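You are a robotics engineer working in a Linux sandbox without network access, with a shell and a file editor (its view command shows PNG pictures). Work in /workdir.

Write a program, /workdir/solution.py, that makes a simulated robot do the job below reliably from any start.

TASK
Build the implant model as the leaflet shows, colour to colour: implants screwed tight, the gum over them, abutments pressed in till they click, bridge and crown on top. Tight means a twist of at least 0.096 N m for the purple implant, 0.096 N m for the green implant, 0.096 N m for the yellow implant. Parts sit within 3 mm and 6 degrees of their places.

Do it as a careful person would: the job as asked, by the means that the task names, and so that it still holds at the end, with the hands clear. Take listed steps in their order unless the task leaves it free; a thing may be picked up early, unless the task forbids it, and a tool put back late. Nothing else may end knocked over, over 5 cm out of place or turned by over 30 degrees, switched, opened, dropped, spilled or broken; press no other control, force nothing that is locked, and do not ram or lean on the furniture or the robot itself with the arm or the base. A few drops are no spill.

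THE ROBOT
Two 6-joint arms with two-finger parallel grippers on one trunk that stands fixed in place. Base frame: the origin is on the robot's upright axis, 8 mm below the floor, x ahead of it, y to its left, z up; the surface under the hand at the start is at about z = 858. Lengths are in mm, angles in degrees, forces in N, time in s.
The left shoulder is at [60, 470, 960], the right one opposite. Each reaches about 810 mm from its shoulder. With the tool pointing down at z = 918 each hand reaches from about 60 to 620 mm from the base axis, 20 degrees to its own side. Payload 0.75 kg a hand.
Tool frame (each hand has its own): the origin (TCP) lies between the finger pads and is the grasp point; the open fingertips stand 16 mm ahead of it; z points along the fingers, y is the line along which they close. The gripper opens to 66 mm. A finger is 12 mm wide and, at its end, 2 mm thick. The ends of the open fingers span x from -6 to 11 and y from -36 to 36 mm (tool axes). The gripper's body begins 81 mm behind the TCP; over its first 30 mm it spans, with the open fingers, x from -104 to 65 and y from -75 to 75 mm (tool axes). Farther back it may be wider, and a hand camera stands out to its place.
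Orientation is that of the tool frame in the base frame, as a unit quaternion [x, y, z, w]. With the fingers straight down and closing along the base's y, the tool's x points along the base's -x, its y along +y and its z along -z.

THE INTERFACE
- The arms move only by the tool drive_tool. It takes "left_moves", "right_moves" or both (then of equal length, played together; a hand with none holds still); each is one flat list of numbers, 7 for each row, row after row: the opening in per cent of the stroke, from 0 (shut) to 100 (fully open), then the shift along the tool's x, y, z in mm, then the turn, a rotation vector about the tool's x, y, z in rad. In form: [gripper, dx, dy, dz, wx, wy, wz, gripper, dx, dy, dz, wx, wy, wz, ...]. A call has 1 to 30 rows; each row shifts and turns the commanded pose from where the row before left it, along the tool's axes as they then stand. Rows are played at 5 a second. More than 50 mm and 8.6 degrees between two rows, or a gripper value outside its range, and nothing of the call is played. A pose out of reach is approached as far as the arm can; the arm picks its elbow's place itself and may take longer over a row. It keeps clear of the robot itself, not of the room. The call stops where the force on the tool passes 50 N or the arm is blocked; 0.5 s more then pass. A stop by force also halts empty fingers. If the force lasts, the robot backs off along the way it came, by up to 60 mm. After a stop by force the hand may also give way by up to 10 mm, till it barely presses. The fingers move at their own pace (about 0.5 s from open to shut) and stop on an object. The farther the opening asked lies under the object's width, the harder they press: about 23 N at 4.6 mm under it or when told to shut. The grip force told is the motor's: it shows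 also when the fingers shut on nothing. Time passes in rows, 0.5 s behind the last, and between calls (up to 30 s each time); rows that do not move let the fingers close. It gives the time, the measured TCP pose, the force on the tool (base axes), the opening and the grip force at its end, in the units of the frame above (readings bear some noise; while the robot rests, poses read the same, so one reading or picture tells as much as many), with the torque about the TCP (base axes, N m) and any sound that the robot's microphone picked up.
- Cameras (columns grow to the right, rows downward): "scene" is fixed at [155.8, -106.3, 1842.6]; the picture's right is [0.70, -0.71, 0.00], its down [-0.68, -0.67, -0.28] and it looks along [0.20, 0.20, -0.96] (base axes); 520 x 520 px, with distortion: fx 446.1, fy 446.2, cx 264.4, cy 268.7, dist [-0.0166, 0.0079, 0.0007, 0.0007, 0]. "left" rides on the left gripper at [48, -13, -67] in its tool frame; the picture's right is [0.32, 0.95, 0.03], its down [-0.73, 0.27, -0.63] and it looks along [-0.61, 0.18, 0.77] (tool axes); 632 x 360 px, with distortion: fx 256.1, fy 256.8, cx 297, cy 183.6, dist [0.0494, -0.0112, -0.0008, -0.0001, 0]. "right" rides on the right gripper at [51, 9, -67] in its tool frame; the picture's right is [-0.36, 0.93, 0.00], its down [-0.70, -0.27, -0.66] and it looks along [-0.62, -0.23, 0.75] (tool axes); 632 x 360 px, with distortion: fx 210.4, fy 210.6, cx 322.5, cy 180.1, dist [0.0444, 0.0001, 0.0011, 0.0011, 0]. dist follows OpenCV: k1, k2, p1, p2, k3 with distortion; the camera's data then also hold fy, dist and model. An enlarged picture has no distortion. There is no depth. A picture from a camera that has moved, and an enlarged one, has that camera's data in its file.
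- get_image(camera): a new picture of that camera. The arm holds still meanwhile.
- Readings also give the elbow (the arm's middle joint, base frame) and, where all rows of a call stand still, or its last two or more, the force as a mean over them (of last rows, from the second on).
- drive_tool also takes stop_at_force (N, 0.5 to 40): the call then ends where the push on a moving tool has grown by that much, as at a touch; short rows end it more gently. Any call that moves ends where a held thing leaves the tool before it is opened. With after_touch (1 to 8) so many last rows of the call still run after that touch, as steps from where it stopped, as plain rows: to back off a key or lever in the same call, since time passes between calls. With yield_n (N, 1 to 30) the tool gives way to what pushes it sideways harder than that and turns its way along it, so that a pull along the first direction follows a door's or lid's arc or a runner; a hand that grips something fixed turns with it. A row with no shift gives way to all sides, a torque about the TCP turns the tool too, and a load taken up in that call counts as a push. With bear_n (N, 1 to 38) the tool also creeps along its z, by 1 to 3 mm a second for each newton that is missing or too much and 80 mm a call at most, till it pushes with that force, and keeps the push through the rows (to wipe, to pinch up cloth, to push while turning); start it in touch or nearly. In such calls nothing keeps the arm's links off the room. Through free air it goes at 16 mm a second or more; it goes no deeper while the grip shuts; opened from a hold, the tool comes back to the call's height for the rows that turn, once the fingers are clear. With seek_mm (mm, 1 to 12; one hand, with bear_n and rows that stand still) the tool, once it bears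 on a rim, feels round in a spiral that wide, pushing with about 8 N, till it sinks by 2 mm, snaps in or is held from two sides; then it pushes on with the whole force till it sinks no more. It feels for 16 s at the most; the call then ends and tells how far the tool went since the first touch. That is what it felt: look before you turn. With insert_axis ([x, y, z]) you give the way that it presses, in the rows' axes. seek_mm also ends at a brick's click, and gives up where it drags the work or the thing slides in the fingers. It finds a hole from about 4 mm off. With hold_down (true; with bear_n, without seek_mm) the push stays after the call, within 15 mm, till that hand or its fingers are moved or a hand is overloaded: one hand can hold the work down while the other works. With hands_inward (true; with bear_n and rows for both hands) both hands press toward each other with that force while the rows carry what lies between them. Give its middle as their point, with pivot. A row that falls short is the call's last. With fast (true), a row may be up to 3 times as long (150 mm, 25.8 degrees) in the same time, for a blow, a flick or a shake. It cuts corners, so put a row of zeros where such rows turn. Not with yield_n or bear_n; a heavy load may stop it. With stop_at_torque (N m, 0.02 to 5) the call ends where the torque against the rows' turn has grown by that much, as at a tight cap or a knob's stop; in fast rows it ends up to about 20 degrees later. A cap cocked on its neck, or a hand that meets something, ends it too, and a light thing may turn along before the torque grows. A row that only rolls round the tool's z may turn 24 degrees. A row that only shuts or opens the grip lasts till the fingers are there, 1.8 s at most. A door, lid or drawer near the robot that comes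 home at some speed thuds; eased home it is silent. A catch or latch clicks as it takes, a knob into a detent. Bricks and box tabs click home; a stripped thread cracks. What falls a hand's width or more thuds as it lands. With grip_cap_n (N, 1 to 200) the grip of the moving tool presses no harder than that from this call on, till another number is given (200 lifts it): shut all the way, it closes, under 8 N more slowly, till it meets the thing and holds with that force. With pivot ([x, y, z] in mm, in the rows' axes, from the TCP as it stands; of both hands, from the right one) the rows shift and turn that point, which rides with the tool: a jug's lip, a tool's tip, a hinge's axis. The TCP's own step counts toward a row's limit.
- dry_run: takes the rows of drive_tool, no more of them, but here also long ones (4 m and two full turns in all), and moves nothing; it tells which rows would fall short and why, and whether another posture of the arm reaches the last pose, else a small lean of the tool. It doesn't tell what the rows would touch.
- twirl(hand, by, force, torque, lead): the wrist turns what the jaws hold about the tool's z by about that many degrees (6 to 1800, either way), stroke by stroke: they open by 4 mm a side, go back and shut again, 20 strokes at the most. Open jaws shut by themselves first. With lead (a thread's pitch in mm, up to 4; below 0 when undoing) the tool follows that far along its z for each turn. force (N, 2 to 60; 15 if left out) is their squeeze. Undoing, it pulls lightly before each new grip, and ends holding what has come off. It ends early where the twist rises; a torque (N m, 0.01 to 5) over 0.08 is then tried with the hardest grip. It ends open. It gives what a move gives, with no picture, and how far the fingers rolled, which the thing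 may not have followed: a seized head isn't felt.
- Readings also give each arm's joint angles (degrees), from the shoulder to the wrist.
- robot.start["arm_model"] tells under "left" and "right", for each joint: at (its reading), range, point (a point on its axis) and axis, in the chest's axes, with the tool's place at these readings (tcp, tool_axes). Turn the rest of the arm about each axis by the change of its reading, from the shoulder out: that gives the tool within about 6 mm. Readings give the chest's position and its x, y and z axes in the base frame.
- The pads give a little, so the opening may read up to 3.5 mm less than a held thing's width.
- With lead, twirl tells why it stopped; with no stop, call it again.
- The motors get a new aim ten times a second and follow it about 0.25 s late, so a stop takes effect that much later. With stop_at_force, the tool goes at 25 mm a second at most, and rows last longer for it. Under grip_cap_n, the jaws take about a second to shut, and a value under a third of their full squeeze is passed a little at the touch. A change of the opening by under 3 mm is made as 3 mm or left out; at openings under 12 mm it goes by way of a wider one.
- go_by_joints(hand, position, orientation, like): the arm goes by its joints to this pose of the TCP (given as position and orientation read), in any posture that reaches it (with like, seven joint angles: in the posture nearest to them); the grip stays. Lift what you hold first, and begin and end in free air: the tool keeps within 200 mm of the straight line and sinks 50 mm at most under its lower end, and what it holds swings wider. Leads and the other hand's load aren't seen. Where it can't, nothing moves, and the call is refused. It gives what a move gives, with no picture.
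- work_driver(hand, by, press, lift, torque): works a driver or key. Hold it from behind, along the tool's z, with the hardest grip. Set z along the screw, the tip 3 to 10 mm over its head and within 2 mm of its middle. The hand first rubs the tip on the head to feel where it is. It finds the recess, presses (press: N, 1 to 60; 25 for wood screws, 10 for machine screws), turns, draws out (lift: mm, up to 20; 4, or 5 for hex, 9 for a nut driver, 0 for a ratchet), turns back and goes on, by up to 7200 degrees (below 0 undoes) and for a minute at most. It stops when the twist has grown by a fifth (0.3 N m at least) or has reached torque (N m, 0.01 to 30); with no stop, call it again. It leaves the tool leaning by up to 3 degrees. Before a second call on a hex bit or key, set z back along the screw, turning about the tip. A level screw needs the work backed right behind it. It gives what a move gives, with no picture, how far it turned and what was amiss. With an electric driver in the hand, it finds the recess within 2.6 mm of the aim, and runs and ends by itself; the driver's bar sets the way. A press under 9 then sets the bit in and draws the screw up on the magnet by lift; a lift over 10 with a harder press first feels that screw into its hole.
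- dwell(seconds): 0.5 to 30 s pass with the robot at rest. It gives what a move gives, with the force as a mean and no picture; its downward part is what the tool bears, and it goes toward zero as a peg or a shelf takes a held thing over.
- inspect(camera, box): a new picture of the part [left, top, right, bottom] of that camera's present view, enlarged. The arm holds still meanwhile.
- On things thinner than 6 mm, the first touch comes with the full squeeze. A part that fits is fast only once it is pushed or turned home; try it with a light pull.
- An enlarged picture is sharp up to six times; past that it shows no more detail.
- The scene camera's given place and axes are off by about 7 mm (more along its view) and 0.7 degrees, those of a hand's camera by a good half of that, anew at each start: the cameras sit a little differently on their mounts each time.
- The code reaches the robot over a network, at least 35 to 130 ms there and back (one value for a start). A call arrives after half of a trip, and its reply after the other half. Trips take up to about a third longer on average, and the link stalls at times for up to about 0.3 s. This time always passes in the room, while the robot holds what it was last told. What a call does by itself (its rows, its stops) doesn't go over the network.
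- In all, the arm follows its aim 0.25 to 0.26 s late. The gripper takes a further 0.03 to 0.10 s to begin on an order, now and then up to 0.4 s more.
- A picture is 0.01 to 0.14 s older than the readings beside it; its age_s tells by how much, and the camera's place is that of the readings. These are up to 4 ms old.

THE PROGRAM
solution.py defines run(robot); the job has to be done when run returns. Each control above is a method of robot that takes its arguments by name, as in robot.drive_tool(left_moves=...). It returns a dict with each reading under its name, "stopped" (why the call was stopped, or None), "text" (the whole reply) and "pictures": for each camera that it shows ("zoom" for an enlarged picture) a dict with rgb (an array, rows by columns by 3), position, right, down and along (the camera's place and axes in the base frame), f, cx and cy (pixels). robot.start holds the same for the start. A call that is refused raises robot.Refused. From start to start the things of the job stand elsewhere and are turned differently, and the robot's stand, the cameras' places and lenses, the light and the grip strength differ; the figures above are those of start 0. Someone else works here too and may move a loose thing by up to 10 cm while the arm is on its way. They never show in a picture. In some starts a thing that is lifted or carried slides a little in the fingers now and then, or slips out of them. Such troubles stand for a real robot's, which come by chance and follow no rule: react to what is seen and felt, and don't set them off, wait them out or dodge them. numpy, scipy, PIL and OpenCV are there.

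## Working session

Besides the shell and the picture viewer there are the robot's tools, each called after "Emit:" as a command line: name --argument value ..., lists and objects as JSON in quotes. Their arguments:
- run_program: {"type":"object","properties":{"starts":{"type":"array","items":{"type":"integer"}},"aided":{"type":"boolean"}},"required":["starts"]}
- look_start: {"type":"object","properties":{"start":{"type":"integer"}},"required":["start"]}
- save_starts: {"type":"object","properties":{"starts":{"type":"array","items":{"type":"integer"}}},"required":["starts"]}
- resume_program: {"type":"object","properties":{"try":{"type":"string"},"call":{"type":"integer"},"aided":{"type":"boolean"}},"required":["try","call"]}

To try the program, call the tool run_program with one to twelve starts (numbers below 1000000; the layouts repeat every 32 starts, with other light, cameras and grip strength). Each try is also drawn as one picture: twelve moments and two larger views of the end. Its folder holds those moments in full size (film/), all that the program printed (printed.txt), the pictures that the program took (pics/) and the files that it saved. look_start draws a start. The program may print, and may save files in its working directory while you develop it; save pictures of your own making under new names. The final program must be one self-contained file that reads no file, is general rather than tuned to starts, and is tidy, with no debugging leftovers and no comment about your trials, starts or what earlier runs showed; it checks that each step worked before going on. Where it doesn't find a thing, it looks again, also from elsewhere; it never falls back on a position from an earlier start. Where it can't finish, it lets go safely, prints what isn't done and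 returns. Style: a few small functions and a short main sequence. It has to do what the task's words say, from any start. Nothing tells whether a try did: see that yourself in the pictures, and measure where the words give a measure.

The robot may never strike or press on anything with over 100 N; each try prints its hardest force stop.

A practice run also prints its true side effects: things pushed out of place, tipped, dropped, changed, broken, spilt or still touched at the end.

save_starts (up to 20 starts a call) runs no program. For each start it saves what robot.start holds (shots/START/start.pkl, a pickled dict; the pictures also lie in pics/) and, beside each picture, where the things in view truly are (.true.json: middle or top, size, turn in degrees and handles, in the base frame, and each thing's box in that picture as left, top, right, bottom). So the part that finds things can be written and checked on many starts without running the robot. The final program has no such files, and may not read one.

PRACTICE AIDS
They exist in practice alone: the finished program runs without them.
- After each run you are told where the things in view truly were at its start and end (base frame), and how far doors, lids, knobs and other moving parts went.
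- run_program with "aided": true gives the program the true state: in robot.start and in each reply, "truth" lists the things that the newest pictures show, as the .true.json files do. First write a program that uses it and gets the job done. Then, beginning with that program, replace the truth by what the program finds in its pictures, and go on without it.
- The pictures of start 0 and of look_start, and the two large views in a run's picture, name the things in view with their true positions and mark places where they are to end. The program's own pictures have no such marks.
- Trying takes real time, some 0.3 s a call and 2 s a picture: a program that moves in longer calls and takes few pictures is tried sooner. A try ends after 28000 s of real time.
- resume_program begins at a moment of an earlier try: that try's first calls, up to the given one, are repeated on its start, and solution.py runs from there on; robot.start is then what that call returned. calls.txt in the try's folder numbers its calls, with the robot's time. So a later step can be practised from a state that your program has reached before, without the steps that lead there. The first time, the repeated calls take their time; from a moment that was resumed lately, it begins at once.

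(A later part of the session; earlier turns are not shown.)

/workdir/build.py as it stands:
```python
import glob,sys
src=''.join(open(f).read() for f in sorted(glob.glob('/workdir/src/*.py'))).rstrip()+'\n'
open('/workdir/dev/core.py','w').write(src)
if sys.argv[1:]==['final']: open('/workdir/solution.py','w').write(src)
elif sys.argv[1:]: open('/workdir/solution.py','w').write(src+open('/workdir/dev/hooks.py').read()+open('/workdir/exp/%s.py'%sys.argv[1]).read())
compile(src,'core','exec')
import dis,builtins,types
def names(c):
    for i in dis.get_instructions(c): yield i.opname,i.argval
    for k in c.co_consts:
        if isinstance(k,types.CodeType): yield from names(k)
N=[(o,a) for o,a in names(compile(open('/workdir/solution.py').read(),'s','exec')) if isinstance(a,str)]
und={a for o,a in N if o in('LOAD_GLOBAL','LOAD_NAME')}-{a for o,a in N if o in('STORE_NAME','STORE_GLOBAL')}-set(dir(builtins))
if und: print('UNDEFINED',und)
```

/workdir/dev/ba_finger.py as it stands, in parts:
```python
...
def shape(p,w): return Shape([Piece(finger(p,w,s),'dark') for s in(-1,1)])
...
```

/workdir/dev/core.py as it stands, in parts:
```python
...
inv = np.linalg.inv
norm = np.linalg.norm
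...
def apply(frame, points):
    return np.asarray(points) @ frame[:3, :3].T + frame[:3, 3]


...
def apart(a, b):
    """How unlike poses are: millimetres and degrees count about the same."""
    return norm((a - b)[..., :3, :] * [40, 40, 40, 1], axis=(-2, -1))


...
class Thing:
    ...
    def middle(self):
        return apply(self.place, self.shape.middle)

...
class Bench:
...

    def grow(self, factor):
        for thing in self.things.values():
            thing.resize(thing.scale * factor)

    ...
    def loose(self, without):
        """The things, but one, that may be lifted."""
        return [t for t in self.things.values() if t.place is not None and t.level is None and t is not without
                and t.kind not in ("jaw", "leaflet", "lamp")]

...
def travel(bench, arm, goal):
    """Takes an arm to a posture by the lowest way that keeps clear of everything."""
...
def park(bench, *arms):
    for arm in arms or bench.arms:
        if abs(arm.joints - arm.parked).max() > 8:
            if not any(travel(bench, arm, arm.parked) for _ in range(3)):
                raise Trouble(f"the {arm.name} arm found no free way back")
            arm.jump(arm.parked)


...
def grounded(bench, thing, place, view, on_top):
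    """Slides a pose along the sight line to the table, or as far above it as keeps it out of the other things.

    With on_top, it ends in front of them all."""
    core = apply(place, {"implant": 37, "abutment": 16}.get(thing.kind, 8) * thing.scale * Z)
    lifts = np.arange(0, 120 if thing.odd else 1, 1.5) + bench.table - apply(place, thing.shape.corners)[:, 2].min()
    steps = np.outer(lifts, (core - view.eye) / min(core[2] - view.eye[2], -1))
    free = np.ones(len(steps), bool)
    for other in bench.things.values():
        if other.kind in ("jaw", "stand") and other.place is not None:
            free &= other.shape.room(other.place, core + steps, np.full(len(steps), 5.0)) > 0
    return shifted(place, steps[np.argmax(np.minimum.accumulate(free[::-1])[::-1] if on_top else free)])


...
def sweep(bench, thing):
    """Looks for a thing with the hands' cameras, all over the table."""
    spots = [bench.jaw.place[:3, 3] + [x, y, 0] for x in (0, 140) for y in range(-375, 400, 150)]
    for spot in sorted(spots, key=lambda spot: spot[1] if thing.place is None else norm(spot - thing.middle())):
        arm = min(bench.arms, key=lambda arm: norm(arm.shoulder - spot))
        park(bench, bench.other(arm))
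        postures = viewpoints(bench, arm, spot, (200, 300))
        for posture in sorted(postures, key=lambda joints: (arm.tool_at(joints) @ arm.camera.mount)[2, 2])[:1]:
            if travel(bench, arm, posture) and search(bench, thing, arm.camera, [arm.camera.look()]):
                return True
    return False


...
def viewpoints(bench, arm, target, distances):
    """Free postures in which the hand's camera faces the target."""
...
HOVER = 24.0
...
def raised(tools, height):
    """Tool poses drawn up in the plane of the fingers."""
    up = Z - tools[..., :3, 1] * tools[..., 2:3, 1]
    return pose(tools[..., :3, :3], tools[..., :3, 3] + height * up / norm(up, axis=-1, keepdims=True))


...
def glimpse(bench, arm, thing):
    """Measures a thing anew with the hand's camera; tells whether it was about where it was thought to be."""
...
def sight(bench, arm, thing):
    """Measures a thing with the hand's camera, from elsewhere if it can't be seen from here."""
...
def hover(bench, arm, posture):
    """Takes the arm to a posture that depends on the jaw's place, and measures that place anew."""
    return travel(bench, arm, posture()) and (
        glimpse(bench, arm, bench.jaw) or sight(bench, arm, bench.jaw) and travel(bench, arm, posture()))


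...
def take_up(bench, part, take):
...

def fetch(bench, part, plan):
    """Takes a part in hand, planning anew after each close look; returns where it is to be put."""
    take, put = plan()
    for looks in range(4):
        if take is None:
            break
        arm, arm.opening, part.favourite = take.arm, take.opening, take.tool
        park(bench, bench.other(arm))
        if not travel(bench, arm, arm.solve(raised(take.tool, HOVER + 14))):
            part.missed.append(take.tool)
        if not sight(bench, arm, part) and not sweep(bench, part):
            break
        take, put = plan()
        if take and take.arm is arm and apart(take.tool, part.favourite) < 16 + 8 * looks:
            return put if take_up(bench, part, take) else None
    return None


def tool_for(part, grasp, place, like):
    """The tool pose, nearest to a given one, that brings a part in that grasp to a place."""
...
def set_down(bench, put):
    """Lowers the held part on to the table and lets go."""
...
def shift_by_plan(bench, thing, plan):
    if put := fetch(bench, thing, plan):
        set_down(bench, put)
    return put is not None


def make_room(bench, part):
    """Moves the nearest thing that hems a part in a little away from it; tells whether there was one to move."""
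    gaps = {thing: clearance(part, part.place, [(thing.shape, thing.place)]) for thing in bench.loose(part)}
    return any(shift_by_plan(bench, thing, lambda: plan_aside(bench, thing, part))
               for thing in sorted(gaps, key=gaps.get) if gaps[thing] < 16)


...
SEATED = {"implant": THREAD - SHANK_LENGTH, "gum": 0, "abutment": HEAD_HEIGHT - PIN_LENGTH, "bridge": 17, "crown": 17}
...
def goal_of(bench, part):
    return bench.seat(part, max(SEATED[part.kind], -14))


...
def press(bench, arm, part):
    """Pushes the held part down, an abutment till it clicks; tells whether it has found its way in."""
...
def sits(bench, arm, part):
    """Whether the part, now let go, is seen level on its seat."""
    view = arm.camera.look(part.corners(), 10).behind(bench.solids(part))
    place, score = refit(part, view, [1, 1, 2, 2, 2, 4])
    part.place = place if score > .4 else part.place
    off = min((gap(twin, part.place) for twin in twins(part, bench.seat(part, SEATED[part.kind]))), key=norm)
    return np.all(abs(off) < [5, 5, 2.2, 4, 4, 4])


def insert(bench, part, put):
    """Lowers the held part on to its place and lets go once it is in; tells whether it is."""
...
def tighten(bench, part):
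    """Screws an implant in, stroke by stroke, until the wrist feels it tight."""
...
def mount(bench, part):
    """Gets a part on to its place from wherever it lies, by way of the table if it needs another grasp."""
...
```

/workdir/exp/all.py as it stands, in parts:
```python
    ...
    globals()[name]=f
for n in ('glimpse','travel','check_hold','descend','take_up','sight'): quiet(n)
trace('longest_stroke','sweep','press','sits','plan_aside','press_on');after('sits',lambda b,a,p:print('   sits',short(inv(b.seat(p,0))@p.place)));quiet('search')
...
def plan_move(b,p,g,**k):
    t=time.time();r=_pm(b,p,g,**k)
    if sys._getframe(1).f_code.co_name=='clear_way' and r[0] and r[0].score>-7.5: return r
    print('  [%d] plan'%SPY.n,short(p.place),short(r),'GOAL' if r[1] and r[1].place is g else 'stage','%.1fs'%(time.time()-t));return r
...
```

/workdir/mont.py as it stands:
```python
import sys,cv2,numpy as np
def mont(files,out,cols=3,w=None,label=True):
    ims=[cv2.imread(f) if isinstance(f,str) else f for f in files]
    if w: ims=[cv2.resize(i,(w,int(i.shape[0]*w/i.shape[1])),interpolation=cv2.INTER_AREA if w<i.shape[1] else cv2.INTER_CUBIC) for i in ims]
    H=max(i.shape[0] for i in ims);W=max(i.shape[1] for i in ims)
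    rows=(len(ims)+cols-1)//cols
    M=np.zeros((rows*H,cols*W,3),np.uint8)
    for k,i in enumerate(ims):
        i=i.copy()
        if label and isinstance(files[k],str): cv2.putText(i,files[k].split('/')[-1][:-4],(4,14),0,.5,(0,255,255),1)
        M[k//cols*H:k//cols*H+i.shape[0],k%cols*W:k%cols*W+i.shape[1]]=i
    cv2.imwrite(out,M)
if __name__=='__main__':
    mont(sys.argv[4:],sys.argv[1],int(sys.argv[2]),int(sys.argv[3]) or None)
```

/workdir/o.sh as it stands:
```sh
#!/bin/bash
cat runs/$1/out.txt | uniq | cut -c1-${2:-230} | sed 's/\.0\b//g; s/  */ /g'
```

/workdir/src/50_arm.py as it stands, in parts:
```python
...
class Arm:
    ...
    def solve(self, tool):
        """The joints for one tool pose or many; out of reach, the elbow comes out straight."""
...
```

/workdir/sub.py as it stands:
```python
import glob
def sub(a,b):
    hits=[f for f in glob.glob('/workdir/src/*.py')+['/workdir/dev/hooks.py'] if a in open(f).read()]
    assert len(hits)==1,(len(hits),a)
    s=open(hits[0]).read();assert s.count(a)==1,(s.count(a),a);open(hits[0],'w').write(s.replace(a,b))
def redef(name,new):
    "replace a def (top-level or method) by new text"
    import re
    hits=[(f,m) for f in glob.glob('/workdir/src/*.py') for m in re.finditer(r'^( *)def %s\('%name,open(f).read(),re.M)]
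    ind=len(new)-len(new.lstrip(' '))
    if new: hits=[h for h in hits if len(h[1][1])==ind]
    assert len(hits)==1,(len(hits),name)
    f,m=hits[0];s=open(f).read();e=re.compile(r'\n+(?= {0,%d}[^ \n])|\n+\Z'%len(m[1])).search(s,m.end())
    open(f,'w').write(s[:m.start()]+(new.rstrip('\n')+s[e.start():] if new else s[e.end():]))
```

View /workdir/tmp/m.png

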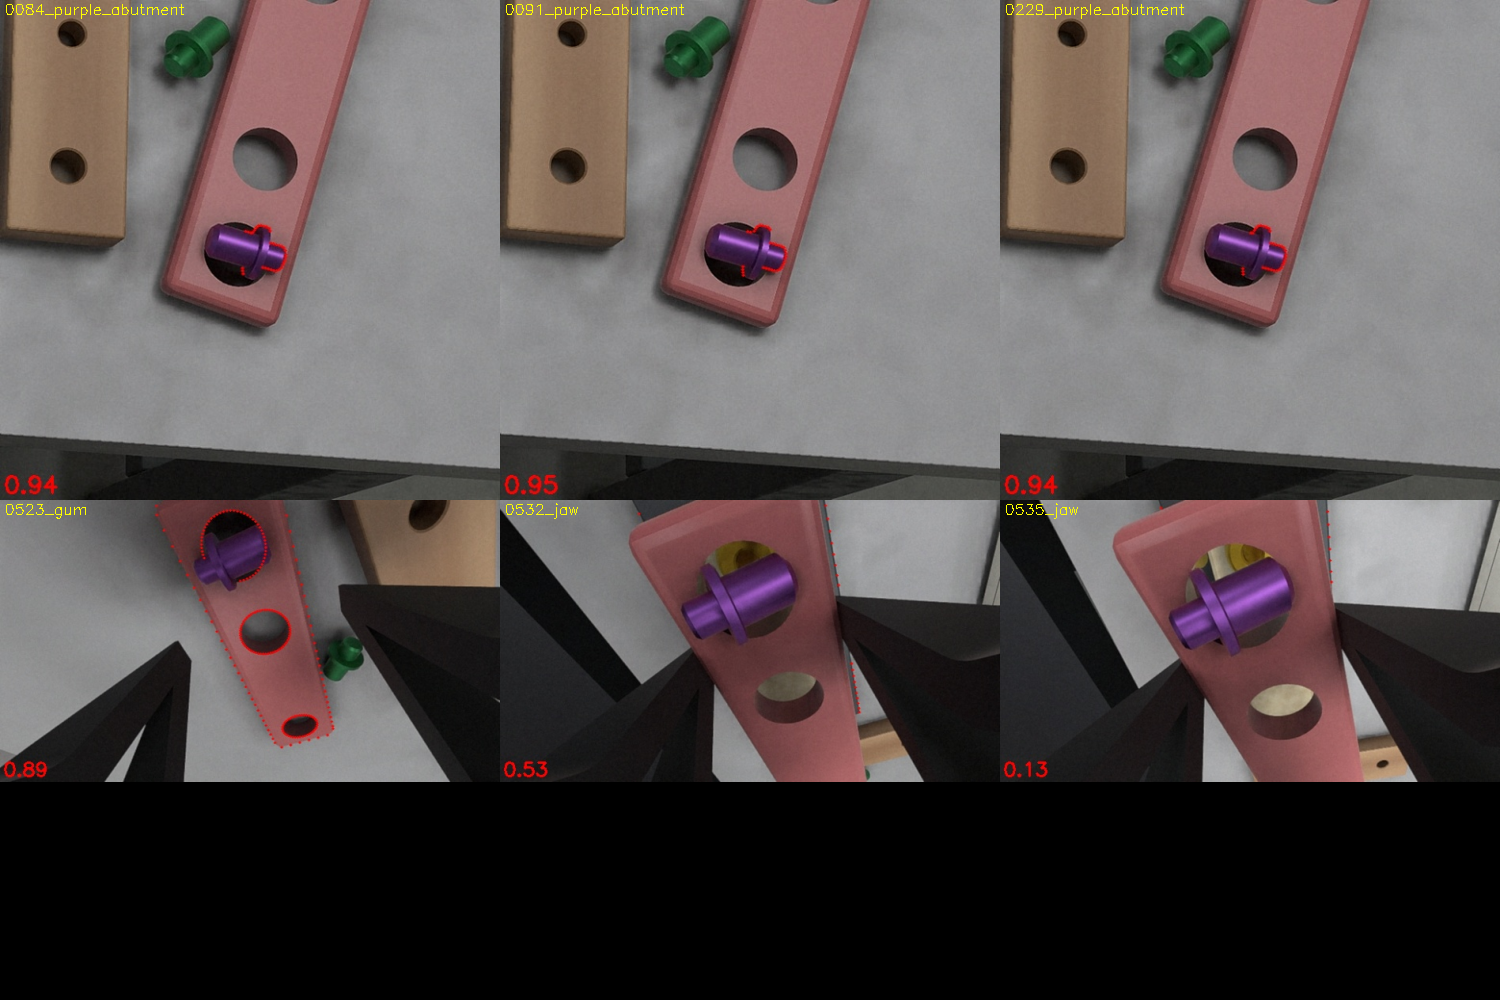

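```bash
cd /workdir; for r in 027_start4 027_start9; do echo == $r; ./o.sh $r 150 | grep -v -e SNAPSHOT -e ' V ' -e grasp -e ' = ' -e pressed -e 'insert ->' -e 'tighten(' -e 'plan \[' -e 'press(.*True' -e longest| cut -c1-150; done; grep -c 'jaw) -> False' runs/02[24]*/out.txt
```

```text
== 027_start4
scale 0.9800160216531194
[81 97s] mount(yellow implant)
 [97 127s] insert(yellow implant <-2.2 left [402. 94. 936.] t75 o32 w24>)
 tighten -> True
 tw 9 3 12 9 3 10 10 12 14 20 17 18 18 18 19 20 14 19 23 23 23 25 25 33 32 level -30
[257 390s] mount(purple implant)
 [262 396s] plan_aside(tall stand purple implant) -> (<-0 left [432. 195. 889.] t0 o61 w47> <-0 left [410. 208. 889.] t0 o55 w47>)
 [264 403s] plan_aside(tall stand purple implant) -> (<2 left [433. 197. 889.] t0 o61 w47> <-0 left [411. 209. 889.] t0 o55 w47>)
 [272 414s] set_down(<-0 left [411. 209. 889.] t0 o55 w47>)
 <289 drive_tool> stopped in row 6 (left hand): the held thing left the tool; the commanded pose is now the measured one 
 [290 443s] check_hold(left) -> False
 [290 443s] take_up(purple implant <2 left [535. 197. 871.] t6 o38 w24>) -> False
 [296 448s] plan_aside(tall stand purple implant) -> (<-0 left [411. 207. 889.] t1 o61 w47> <-0 left [398. 200. 889.] t1 o55 w47>)
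 [298 456s] plan_aside(tall stand purple implant) -> (<2 left [411. 208. 889.] t1 o61 w47> <-0 left [399. 200. 889.] t1 o55 w47>)
 [304 465s] set_down(<-0 left [399. 200. 889.] t1 o55 w47>)
 [313 475s] plan_aside(tall stand purple implant) -> (None None)
 [324 496s] insert(purple implant <-2.3 left [401. 52. 936.] t75 o32 w24>)
 [326 502s] glimpse(left jaw) -> False
 [327 502s] glimpse(left jaw) -> False
 tighten -> True
 tw 7 5 7 7 6 6 10 8 7 4 6 5 7 11 8 8 15 23 24 26 22 27 24 39 48 level -30
[464 727s] mount(green implant)
 [477 748s] insert(green implant <-2.3 left [396. -29. 936.] t75 o32 w24>)
 tighten -> True
 tw 4 4 5 5 4 6 6 9 8 6 0 8 6 5 5 18 17 14 21 27 24 20 26 38 39 level -30
[623 994s] mount(gum)
 [630 1004s] glimpse(right gum) -> False
 [632 1006s] glimpse(right gum) -> False
 [634 1007s] glimpse(right gum) -> False
 [636 1009s] glimpse(right gum) -> False
 [636 1009s] sight(right gum) -> False
 [639 1012s] sweep(gum) -> True
 [649 1026s] insert(gum <-1.3 right [403. 13. 925.] t10 o55 w47>)
 [660 1042s] sits(right gum) -> True
 sits [-0.5 -0.1 0. ] t0.4/40 h0.1
[660 1042s] mount(yellow abutment)
 [676 1075s] set_down(<-3.6 right [ 416. -209. 868.] t39 o36 w22>)
 [698 1113s] insert(yellow abutment <-4.2 right [398. 93. 941.] t75 o22 w14>)
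 <710 drive_tool> heard: snap
[713 1136s] mount(purple abutment)
 [726 1161s] set_down(<-3 right [ 434. -202. 872.] t2 o36 w22>)
 [747 1195s] insert(purple abutment <-4.1 right [398. 54. 942.] t75 o22 w14>)
 <757 drive_tool> heard: snap
[760 1217s] mount(green abutment)
 [779 1248s] insert(green abutment <-4.3 right [396. -28. 944.] t60 o22 w14>)
 <789 drive_tool> heard: snap
[792 1268s] mount(bridge)
 [806 1288s] insert(bridge <-0.2 left [404. 16. 946.] t10 o45 w37>)
 [822 1312s] sits(left bridge) -> False
 sits [-0.3 -0. 14.1] t0.8/-100 h0
 [834 1333s] press_on(bridge 15) -> None
 [836 1337s] sits(left bridge) -> False
 sits [-0.5 0.4 14.3] t1.2/-98 h-0
 [852 1363s] insert(bridge <1.9 left [403. 16. 947.] t10 o45 w37>)
 [869 1383s] sits(left bridge) -> False
 sits [-0.5 -0.2 14.1] t0.2/148 h0.3
 [883 1406s] press_on(bridge 15) -> None
 [885 1410s] sits(left bridge) -> True
 sits [-0.2 0.2 14.5] t0.6/-134 h0.3
[885 1410s] mount(crown)
 [900 1433s] insert(crown <-0 left [406. 97. 948.] t0 o45 w37>)
 [912 1452s] sits(left crown) -> True
 sits [ 0.6 -0.2 16. ] t1.4/-2 h179.8
VERDICT OK 0
real 2092.7184138298035
== 027_start9
[72 102s] search(second lamp scene ()) -> False
scale 0.9550140239556655
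[83 102s] mount(yellow implant)
 [102 140s] set_down(<-5.1 left [570. 220. 865.] t18 o27 w13>)
 [123 181s] insert(yellow implant <-2.7 left [441. -2. 929.] t82 o31 w23>)
 [125 188s] glimpse(left jaw) -> False
 [126 188s] glimpse(left jaw) -> False
 tighten -> True
 tw 1 3 2 3 7 2 0 0 -1 1 -3 1 -4 0 -3 -4 -4 -1 -1 8 17 17 20 35 37 level -30
[280 460s] mount(purple implant)
 [298 487s] insert(purple implant <-0.4 left [433. -38. 930.] t30 o31 w23>)
 tighten -> True
 tw 5 7 7 0 7 4 9 5 5 5 7 7 7 6 7 10 5 -3 6 9 16 23 22 23 40 level -30
[406 683s] mount(green implant)
 [423 707s] insert(green implant <-2.8 right [ 417. -115. 925.] t68 o31 w23>)
 tighten -> True
 tw 10 8 8 1 6 11 7 6 11 4 8 14 11 15 19 19 20 25 25 22 21 23 25 20 45 level -30
[538 909s] mount(gum)
 [553 932s] insert(gum <-1 right [431. -73. 921.] t0 o54 w46>)
 [564 948s] sits(right gum) -> True
 sits [0.3 0.7 0.2] t0.2/175 h-0.4
[564 948s] mount(yellow abutment)
 [583 993s] set_down(<-4.9 right [ 505. -137. 869.] t17 o35 w21>)
 [607 1038s] insert(yellow abutment <-4.4 right [437. -6. 935.] t75 o21 w13>)
 <616 drive_tool> heard: snap
[619 1059s] mount(purple abutment)
 [635 1086s] insert(purple abutment <-3.5 right [437. -41. 940.] t30 o21 w13>)
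 <649 drive_tool> heard: snap
[652 1112s] mount(green abutment)
 [669 1150s] set_down(<-3.9 left [483. 223. 863.] t47 o35 w21>)
 [689 1184s] insert(green abutment <-4.4 left [ 416. -117. 935.] t75 o21 w13>)
 <703 drive_tool> heard: snap
[706 1212s] mount(bridge)
 [722 1239s] set_down(<0 left [475. 222. 870.] t0 o50 w36>)
 [740 1270s] insert(bridge <-2.7 left [431. -75. 938.] t40 o44 w36>)
 [756 1294s] sits(left bridge) -> True
 sits [ 0.4 -0. 14.1] t0.8/-42 h0.1
[756 1294s] mount(crown)
 [772 1319s] set_down(<-3 left [520. 221. 870.] t0 o50 w36>)
 [795 1355s] insert(crown <-1.3 left [446. 3. 938.] t30 o44 w36>)
 [810 1379s] sits(left crown) -> True
 sits [-0.7 -1.1 16.6] t1.5/76 h-179.8
VERDICT OK 0
real 1894.8596110343933
runs/022_start0/out.txt:1
runs/022_start10/out.txt:0
runs/022_start11/out.txt:0
runs/022_start4/out.txt:0
runs/024_start1/out.txt:0
runs/024_start11/out.txt:0
runs/024_start12/out.txt:0
runs/024_start13/out.txt:1
runs/024_start2/out.txt:5
runs/024_start3/out.txt:0
runs/024_start4/out.txt:0
runs/024_start5/out.txt:0
runs/024_start6/out.txt:0
runs/024_start7/out.txt:12
runs/024_start8/out.txt:0
runs/024_start9/out.txt:0
```

```bash
cd /workdir; ./o.sh 027_start4 200 | sed -n '/mount(purple implant/,/insert(purple/p' | grep -v SNAP;  ./o.sh 027_start4 200 | sed -n '/mount(gum/,/insert(gum/p' | grep -v SNAP; grep -E '^(28[5-9]|290) ' runs/027_start4/moves.txt; python mont.py tmp/m.png 3 520 runs/027_start4/fits/{0630,0632,0639,0822,0836,0912,0806,0900}*.jpg runs/027_start9/fits/0756*.jpg
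```

```text
[257 390s] mount(purple implant)
 = purple implant [514.1 161.7 859.5] t80.9/61 h38.8 | err [-1.2 -0.7 0.5] true [522, 182, 862] 81 -169
 [262] plan [514.1 161.7 859.5] t80.9/61 h38.8 (<-9 left [527. 177. 875.] t9 o57 w43> <-9 left [394. 257. 875.] t9 o57 w43>) stage 3.1s
 [262 396s] plan_aside(tall stand purple implant) -> (<-0 left [432. 195. 889.] t0 o61 w47> <-0 left [410. 208. 889.] t0 o55 w47>)
 [264 403s] plan_aside(tall stand purple implant) -> (<2 left [433. 197. 889.] t0 o61 w47> <-0 left [411. 209. 889.] t0 o55 w47>)
 [272] grasp [ 3.2 -0.1 34.9] t179.7/89 h-0.1 46.7
 [272 414s] set_down(<-0 left [411. 209. 889.] t0 o55 w47>)
 [273] grasp [ 3.2 -0.1 34.9] t179.7/89 h-0.1 46.7
 = purple implant [514.1 161.7 859.5] t80.9/61 h38.8 | err [-1.2 -0.7 0.5] true [522, 182, 862] 81 -169
 [281] plan [514.1 161.7 859.5] t80.9/61 h38.8 (<-0 left [534. 196. 871.] t6 o38 w24> <-2.3 left [401. 52. 936.] t75 o32 w24>) GOAL 1.1s
 [283] plan [515.6 162.4 859.7] t81.3/61 h91.2 (<2 left [535. 197. 871.] t6 o38 w24> <-2.3 left [401. 52. 936.] t75 o32 w24>) GOAL 1.1s
 <289 drive_tool> stopped in row 6 (left hand): the held thing left the tool; the commanded pose is now the measured one 
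 [290 443s] check_hold(left) -> False
 [290] grasp [38.5 0. 15.2] t104.6/-180 h162.5 0
 [290 443s] take_up(purple implant <2 left [535. 197. 871.] t6 o38 w24>) -> False
 = purple implant [498.6 165.5 859.3] t80/85 h75.7 | err [-1.2 -1.4 0.6] true [498, 189, 862] 81 165
 [296] plan [498.6 165.5 859.3] t80/85 h75.7 (<-10.3 left [499. 173. 871.] t25 o30 w16> <-5.2 left [431. 340. 871.] t24 o30 w16>) stage 3.2s
 [296 448s] plan_aside(tall stand purple implant) -> (<-0 left [411. 207. 889.] t1 o61 w47> <-0 left [398. 200. 889.] t1 o55 w47>)
 [298 456s] plan_aside(tall stand purple implant) -> (<2 left [411. 208. 889.] t1 o61 w47> <-0 left [399. 200. 889.] t1 o55 w47>)
 [304] grasp [ 4. 0.1 36.3] t179.5/-120 h-0 46.7
 [304 465s] set_down(<-0 left [399. 200. 889.] t1 o55 w47>)
 [305] grasp [ 4. 0.1 36.3] t179.5/-120 h-0 46.7
 = purple implant [498.6 165.5 859.3] t80/85 h75.7 | err [-1.2 -0.4 0.6] true [498, 188, 862] 81 165
 [313] plan [498.6 165.5 859.3] t80/85 h75.7 (<-7.5 left [503. 205. 871.] t19 o31 w24> <-0.1 left [515. 95. 870.] t13 o38 w24>) stage 1.4s
 [313 475s] plan_aside(tall stand purple implant) -> (None None)
 [313] plan [498.6 165.5 859.3] t80/85 h75.7 (<-7.5 left [503. 205. 871.] t19 o31 w24> <-0.1 left [515. 95. 870.] t13 o38 w24>) stage 1.4s
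 [315] plan [500.3 166.2 859.1] t80.7/84 h86.5 (<-3.8 left [506. 206. 870.] t16 o31 w24> <-2.3 left [401. 52. 936.] t75 o32 w24>) GOAL 1.2s
 [324] grasp [37.2 0.9 19.6] t107.9/-179 h-142 23.4
 [324 496s] insert(purple implant <-2.3 left [401. 52. 936.] t75 o32 w24>)
[623 994s] mount(gum)
 = gum [ 408.1 -241.4 853. ] t0.3/173 h-21.1 | err [-0.3 1.1 1. ] true [405, -242, 859] 0 -21
 [628] plan [ 408.1 -241.4 853. ] t0.3/173 h-21.1 (<-0.1 right [ 426. -248. 870.] t10 o61 w47> <-1.3 right [403. 13. 925.] t10 o55 w47>) GOAL 0.3s
 [630 1004s] glimpse(right gum) -> False
 [632 1006s] glimpse(right gum) -> False
 [634 1007s] glimpse(right gum) -> False
 [636 1009s] glimpse(right gum) -> False
 [636 1009s] sight(right gum) -> False
 [639 1012s] sweep(gum) -> True
 [639] plan [ 407.8 -323.9 851.5] t0.1/118 h-22.8 (<-0.1 right [ 426. -332. 869.] t10 o61 w47> <-1.3 right [403. 13. 925.] t10 o55 w47>) GOAL 0.3s
 [641] plan [ 406.7 -324.9 850.8] t0.1/26 h-22.7 (<1.9 right [ 425. -333. 868.] t10 o61 w47> <-1.3 right [403. 13. 925.] t10 o55 w47>) GOAL 0.3s
 [649] grasp [16.7 -0.4 20.7] t170.1/-4 h-179.6 46.9
 [649 1026s] insert(gum <-1.3 right [403. 13. 925.] t10 o55 w47>)
285 nudge settle l [534.4, 200.7, 891.6] [27.  43.3 55.8  7.1 81.1 88.8] 37.6 F [-5.0, 3.1, -2.8] [0.01, 0.15, -0.01]
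286 nudge settle l [534.8, 199.9, 893.4] [27.  43.3 55.6  7.4 81.2 88.8] 37.6 F [-1.4, 0.3, -7.0] [-0.11, -0.27, 0.0]
287 follow descend l [532.1, 201.3, 870.4] [27.  45.5 55.8  7.3 80.8 88.9] 37.6 F [0.0, -0.6, 4.0] [0.08, 0.1, -0.05]
288 grip take_up l [532.4, 201.1, 870.3] [27.  45.5 55.9  7.4 80.7 88.9] 22.6 F [7.1, -3.2, 5.9] [0.12, 0.24, -0.05]
289 follow shift l [533.0, 200.6, 907.6] [27.  43.5 52.4  7.4 85.5 89.3] 0.0 F [-8.9, 4.8, -2.6] [-0.08, -0.28, 0.04]
290 play follow l [533.0, 200.6, 907.6] [27.  43.5 52.4  7.4 85.5 89.3] 0.0 F [2.4, -1.2, -0.8] [0.03, 0.1, 0.02]
```

View /workdir/tmp/m.png

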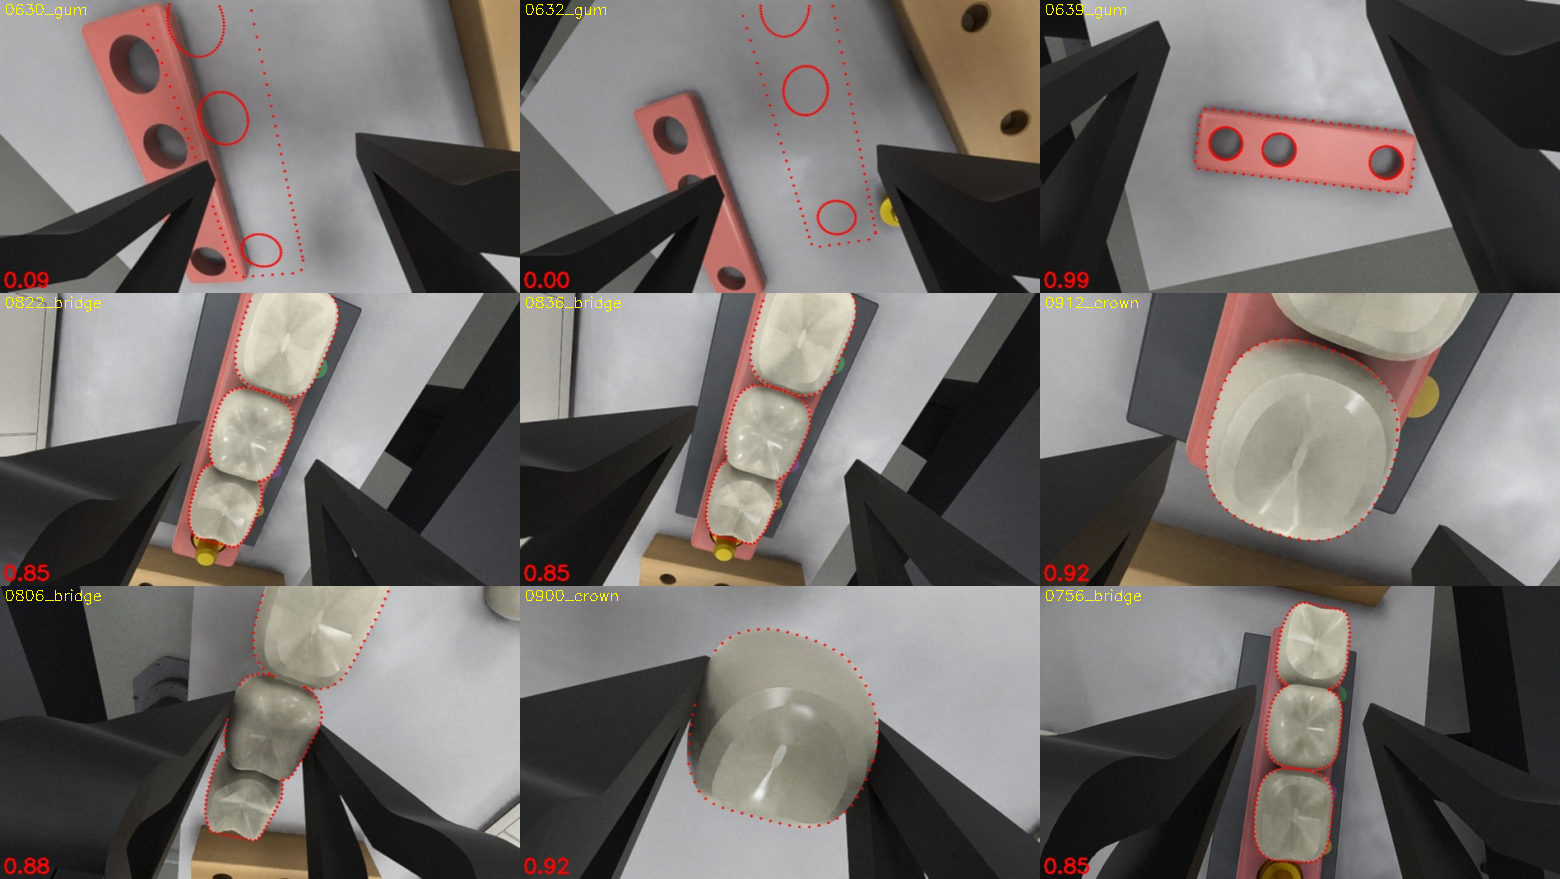

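```bash
cd /workdir; python - <<'EOF'
from sub import *
sub('if other.kind in ("jaw", "stand") and other.place','if other.kind in ("jaw", "stand", "gum") and other.place')
sub('''    def grow(self, factor):''','''    def nearest_arm(self, point):
        return min(self.arms, key=lambda arm: norm(arm.shoulder - point))

    def grow(self, factor):''')
sub("arm = min(bench.arms, key=lambda arm: norm(arm.shoulder - spot))","arm = bench.nearest_arm(spot)")
redef('sight','''def visit(bench, arm, thing):
    """Measures a thing with the hand's camera from elsewhere; tells whether it was seen."""
    postures = viewpoints(bench, arm, thing.middle(), (150, 240))
    postures = sorted(postures, key=lambda joints: norm((joints - arm.joints) * [3, 2, 2, 1, 1, .7]))[:30:10]
    return any(travel(bench, arm, joints) and glimpse(bench, arm, thing) for joints in postures)
''')
sub("or sight(bench, arm, bench.jaw) and","or visit(bench, arm, bench.jaw) and")
redef('fetch','''def fetch(bench, part, plan):
    """Takes a part in hand, planning anew after each close look; returns where it is to be put."""
    take, put = plan()
    for looks in range(4):
        arm = take.arm if take else bench.nearest_arm(part.middle())
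        park(bench, bench.other(arm))
        if take:
            arm.opening, part.favourite = take.opening, take.tool
            if not travel(bench, arm, arm.solve(raised(take.tool, HOVER + 14))):
                part.missed.append(take.tool)
        if not (take and glimpse(bench, arm, part) or visit(bench, arm, part) or sweep(bench, part)):
            break
        take, put = plan()
        if take is None:
            break
        if take.arm is arm and apart(take.tool, part.favourite) < 16 + 8 * looks:
            return put if take_up(bench, part, take) else None
    return None
''')
redef('clear_way','''def lies_on(thing, base):
    offset = (apply(inv(base.place), thing.middle()) - base.shape.middle) / base.shape.half
    return max(abs(offset[:2])) < 1 and offset[2] > .2


def clear_way(bench, part, eager):
    """Moves what lies on the part or on the jaw, or stands too near for a good grasp; tells whether it did."""
    for other in bench.loose(part):
        if other.kind in SEATED and (lies_on(other, part) or lies_on(other, bench.jaw)):
            if shift_by_plan(bench, other, lambda: plan_move(bench, other, goal_of(bench, other), direct=False)):
                return True
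    take = plan_move(bench, part, goal_of(bench, part))[0]
    return (eager or take is None or take.score < -7.5) and make_room(bench, part)
''')
sub("return np.all(abs(off) < [5, 5, 2.2, 4, 4, 4])","return np.all(abs(off) < [5, 5, 5, 4, 4, 4]) and off[2] < 2")
EOF
sed -i "s/'take_up','sight'/'take_up','visit'/" exp/all.py; python build.py all
cat > s.sh <<'EOF'
#!/bin/bash
# short digest of a run: only the unusual lines
for r in "$@"; do echo "== $r"; ./o.sh $r 170 | grep -v -e SNAPSHOT -e ' V ' -e '\] grasp' -e '^ *= ' -e pressed -e 'insert -> True' -e 'tighten(' -e 'tighten -> True' -e 'plan \[' -e 'press(.*True' -e longest -e 'sits(.*True' -e '^ *tw ' -e 'heard: snap$' -e 'lamp scene' -e '^scale' -e 'insert(' -e 'set_down(' | sed -e 's/^\[\([0-9]*\) [0-9]*s\] mount(\(.\)[a-z]* \(.\).*/@\1\2\3/' -e 's/^\[\([0-9]*\) [0-9]*s\] mount(\(.*\))/@\1\2/' | awk '/^@/{printf "%s ",$0;next}{print}'; done
EOF
chmod +x s.sh
```

```text
(no output)
```

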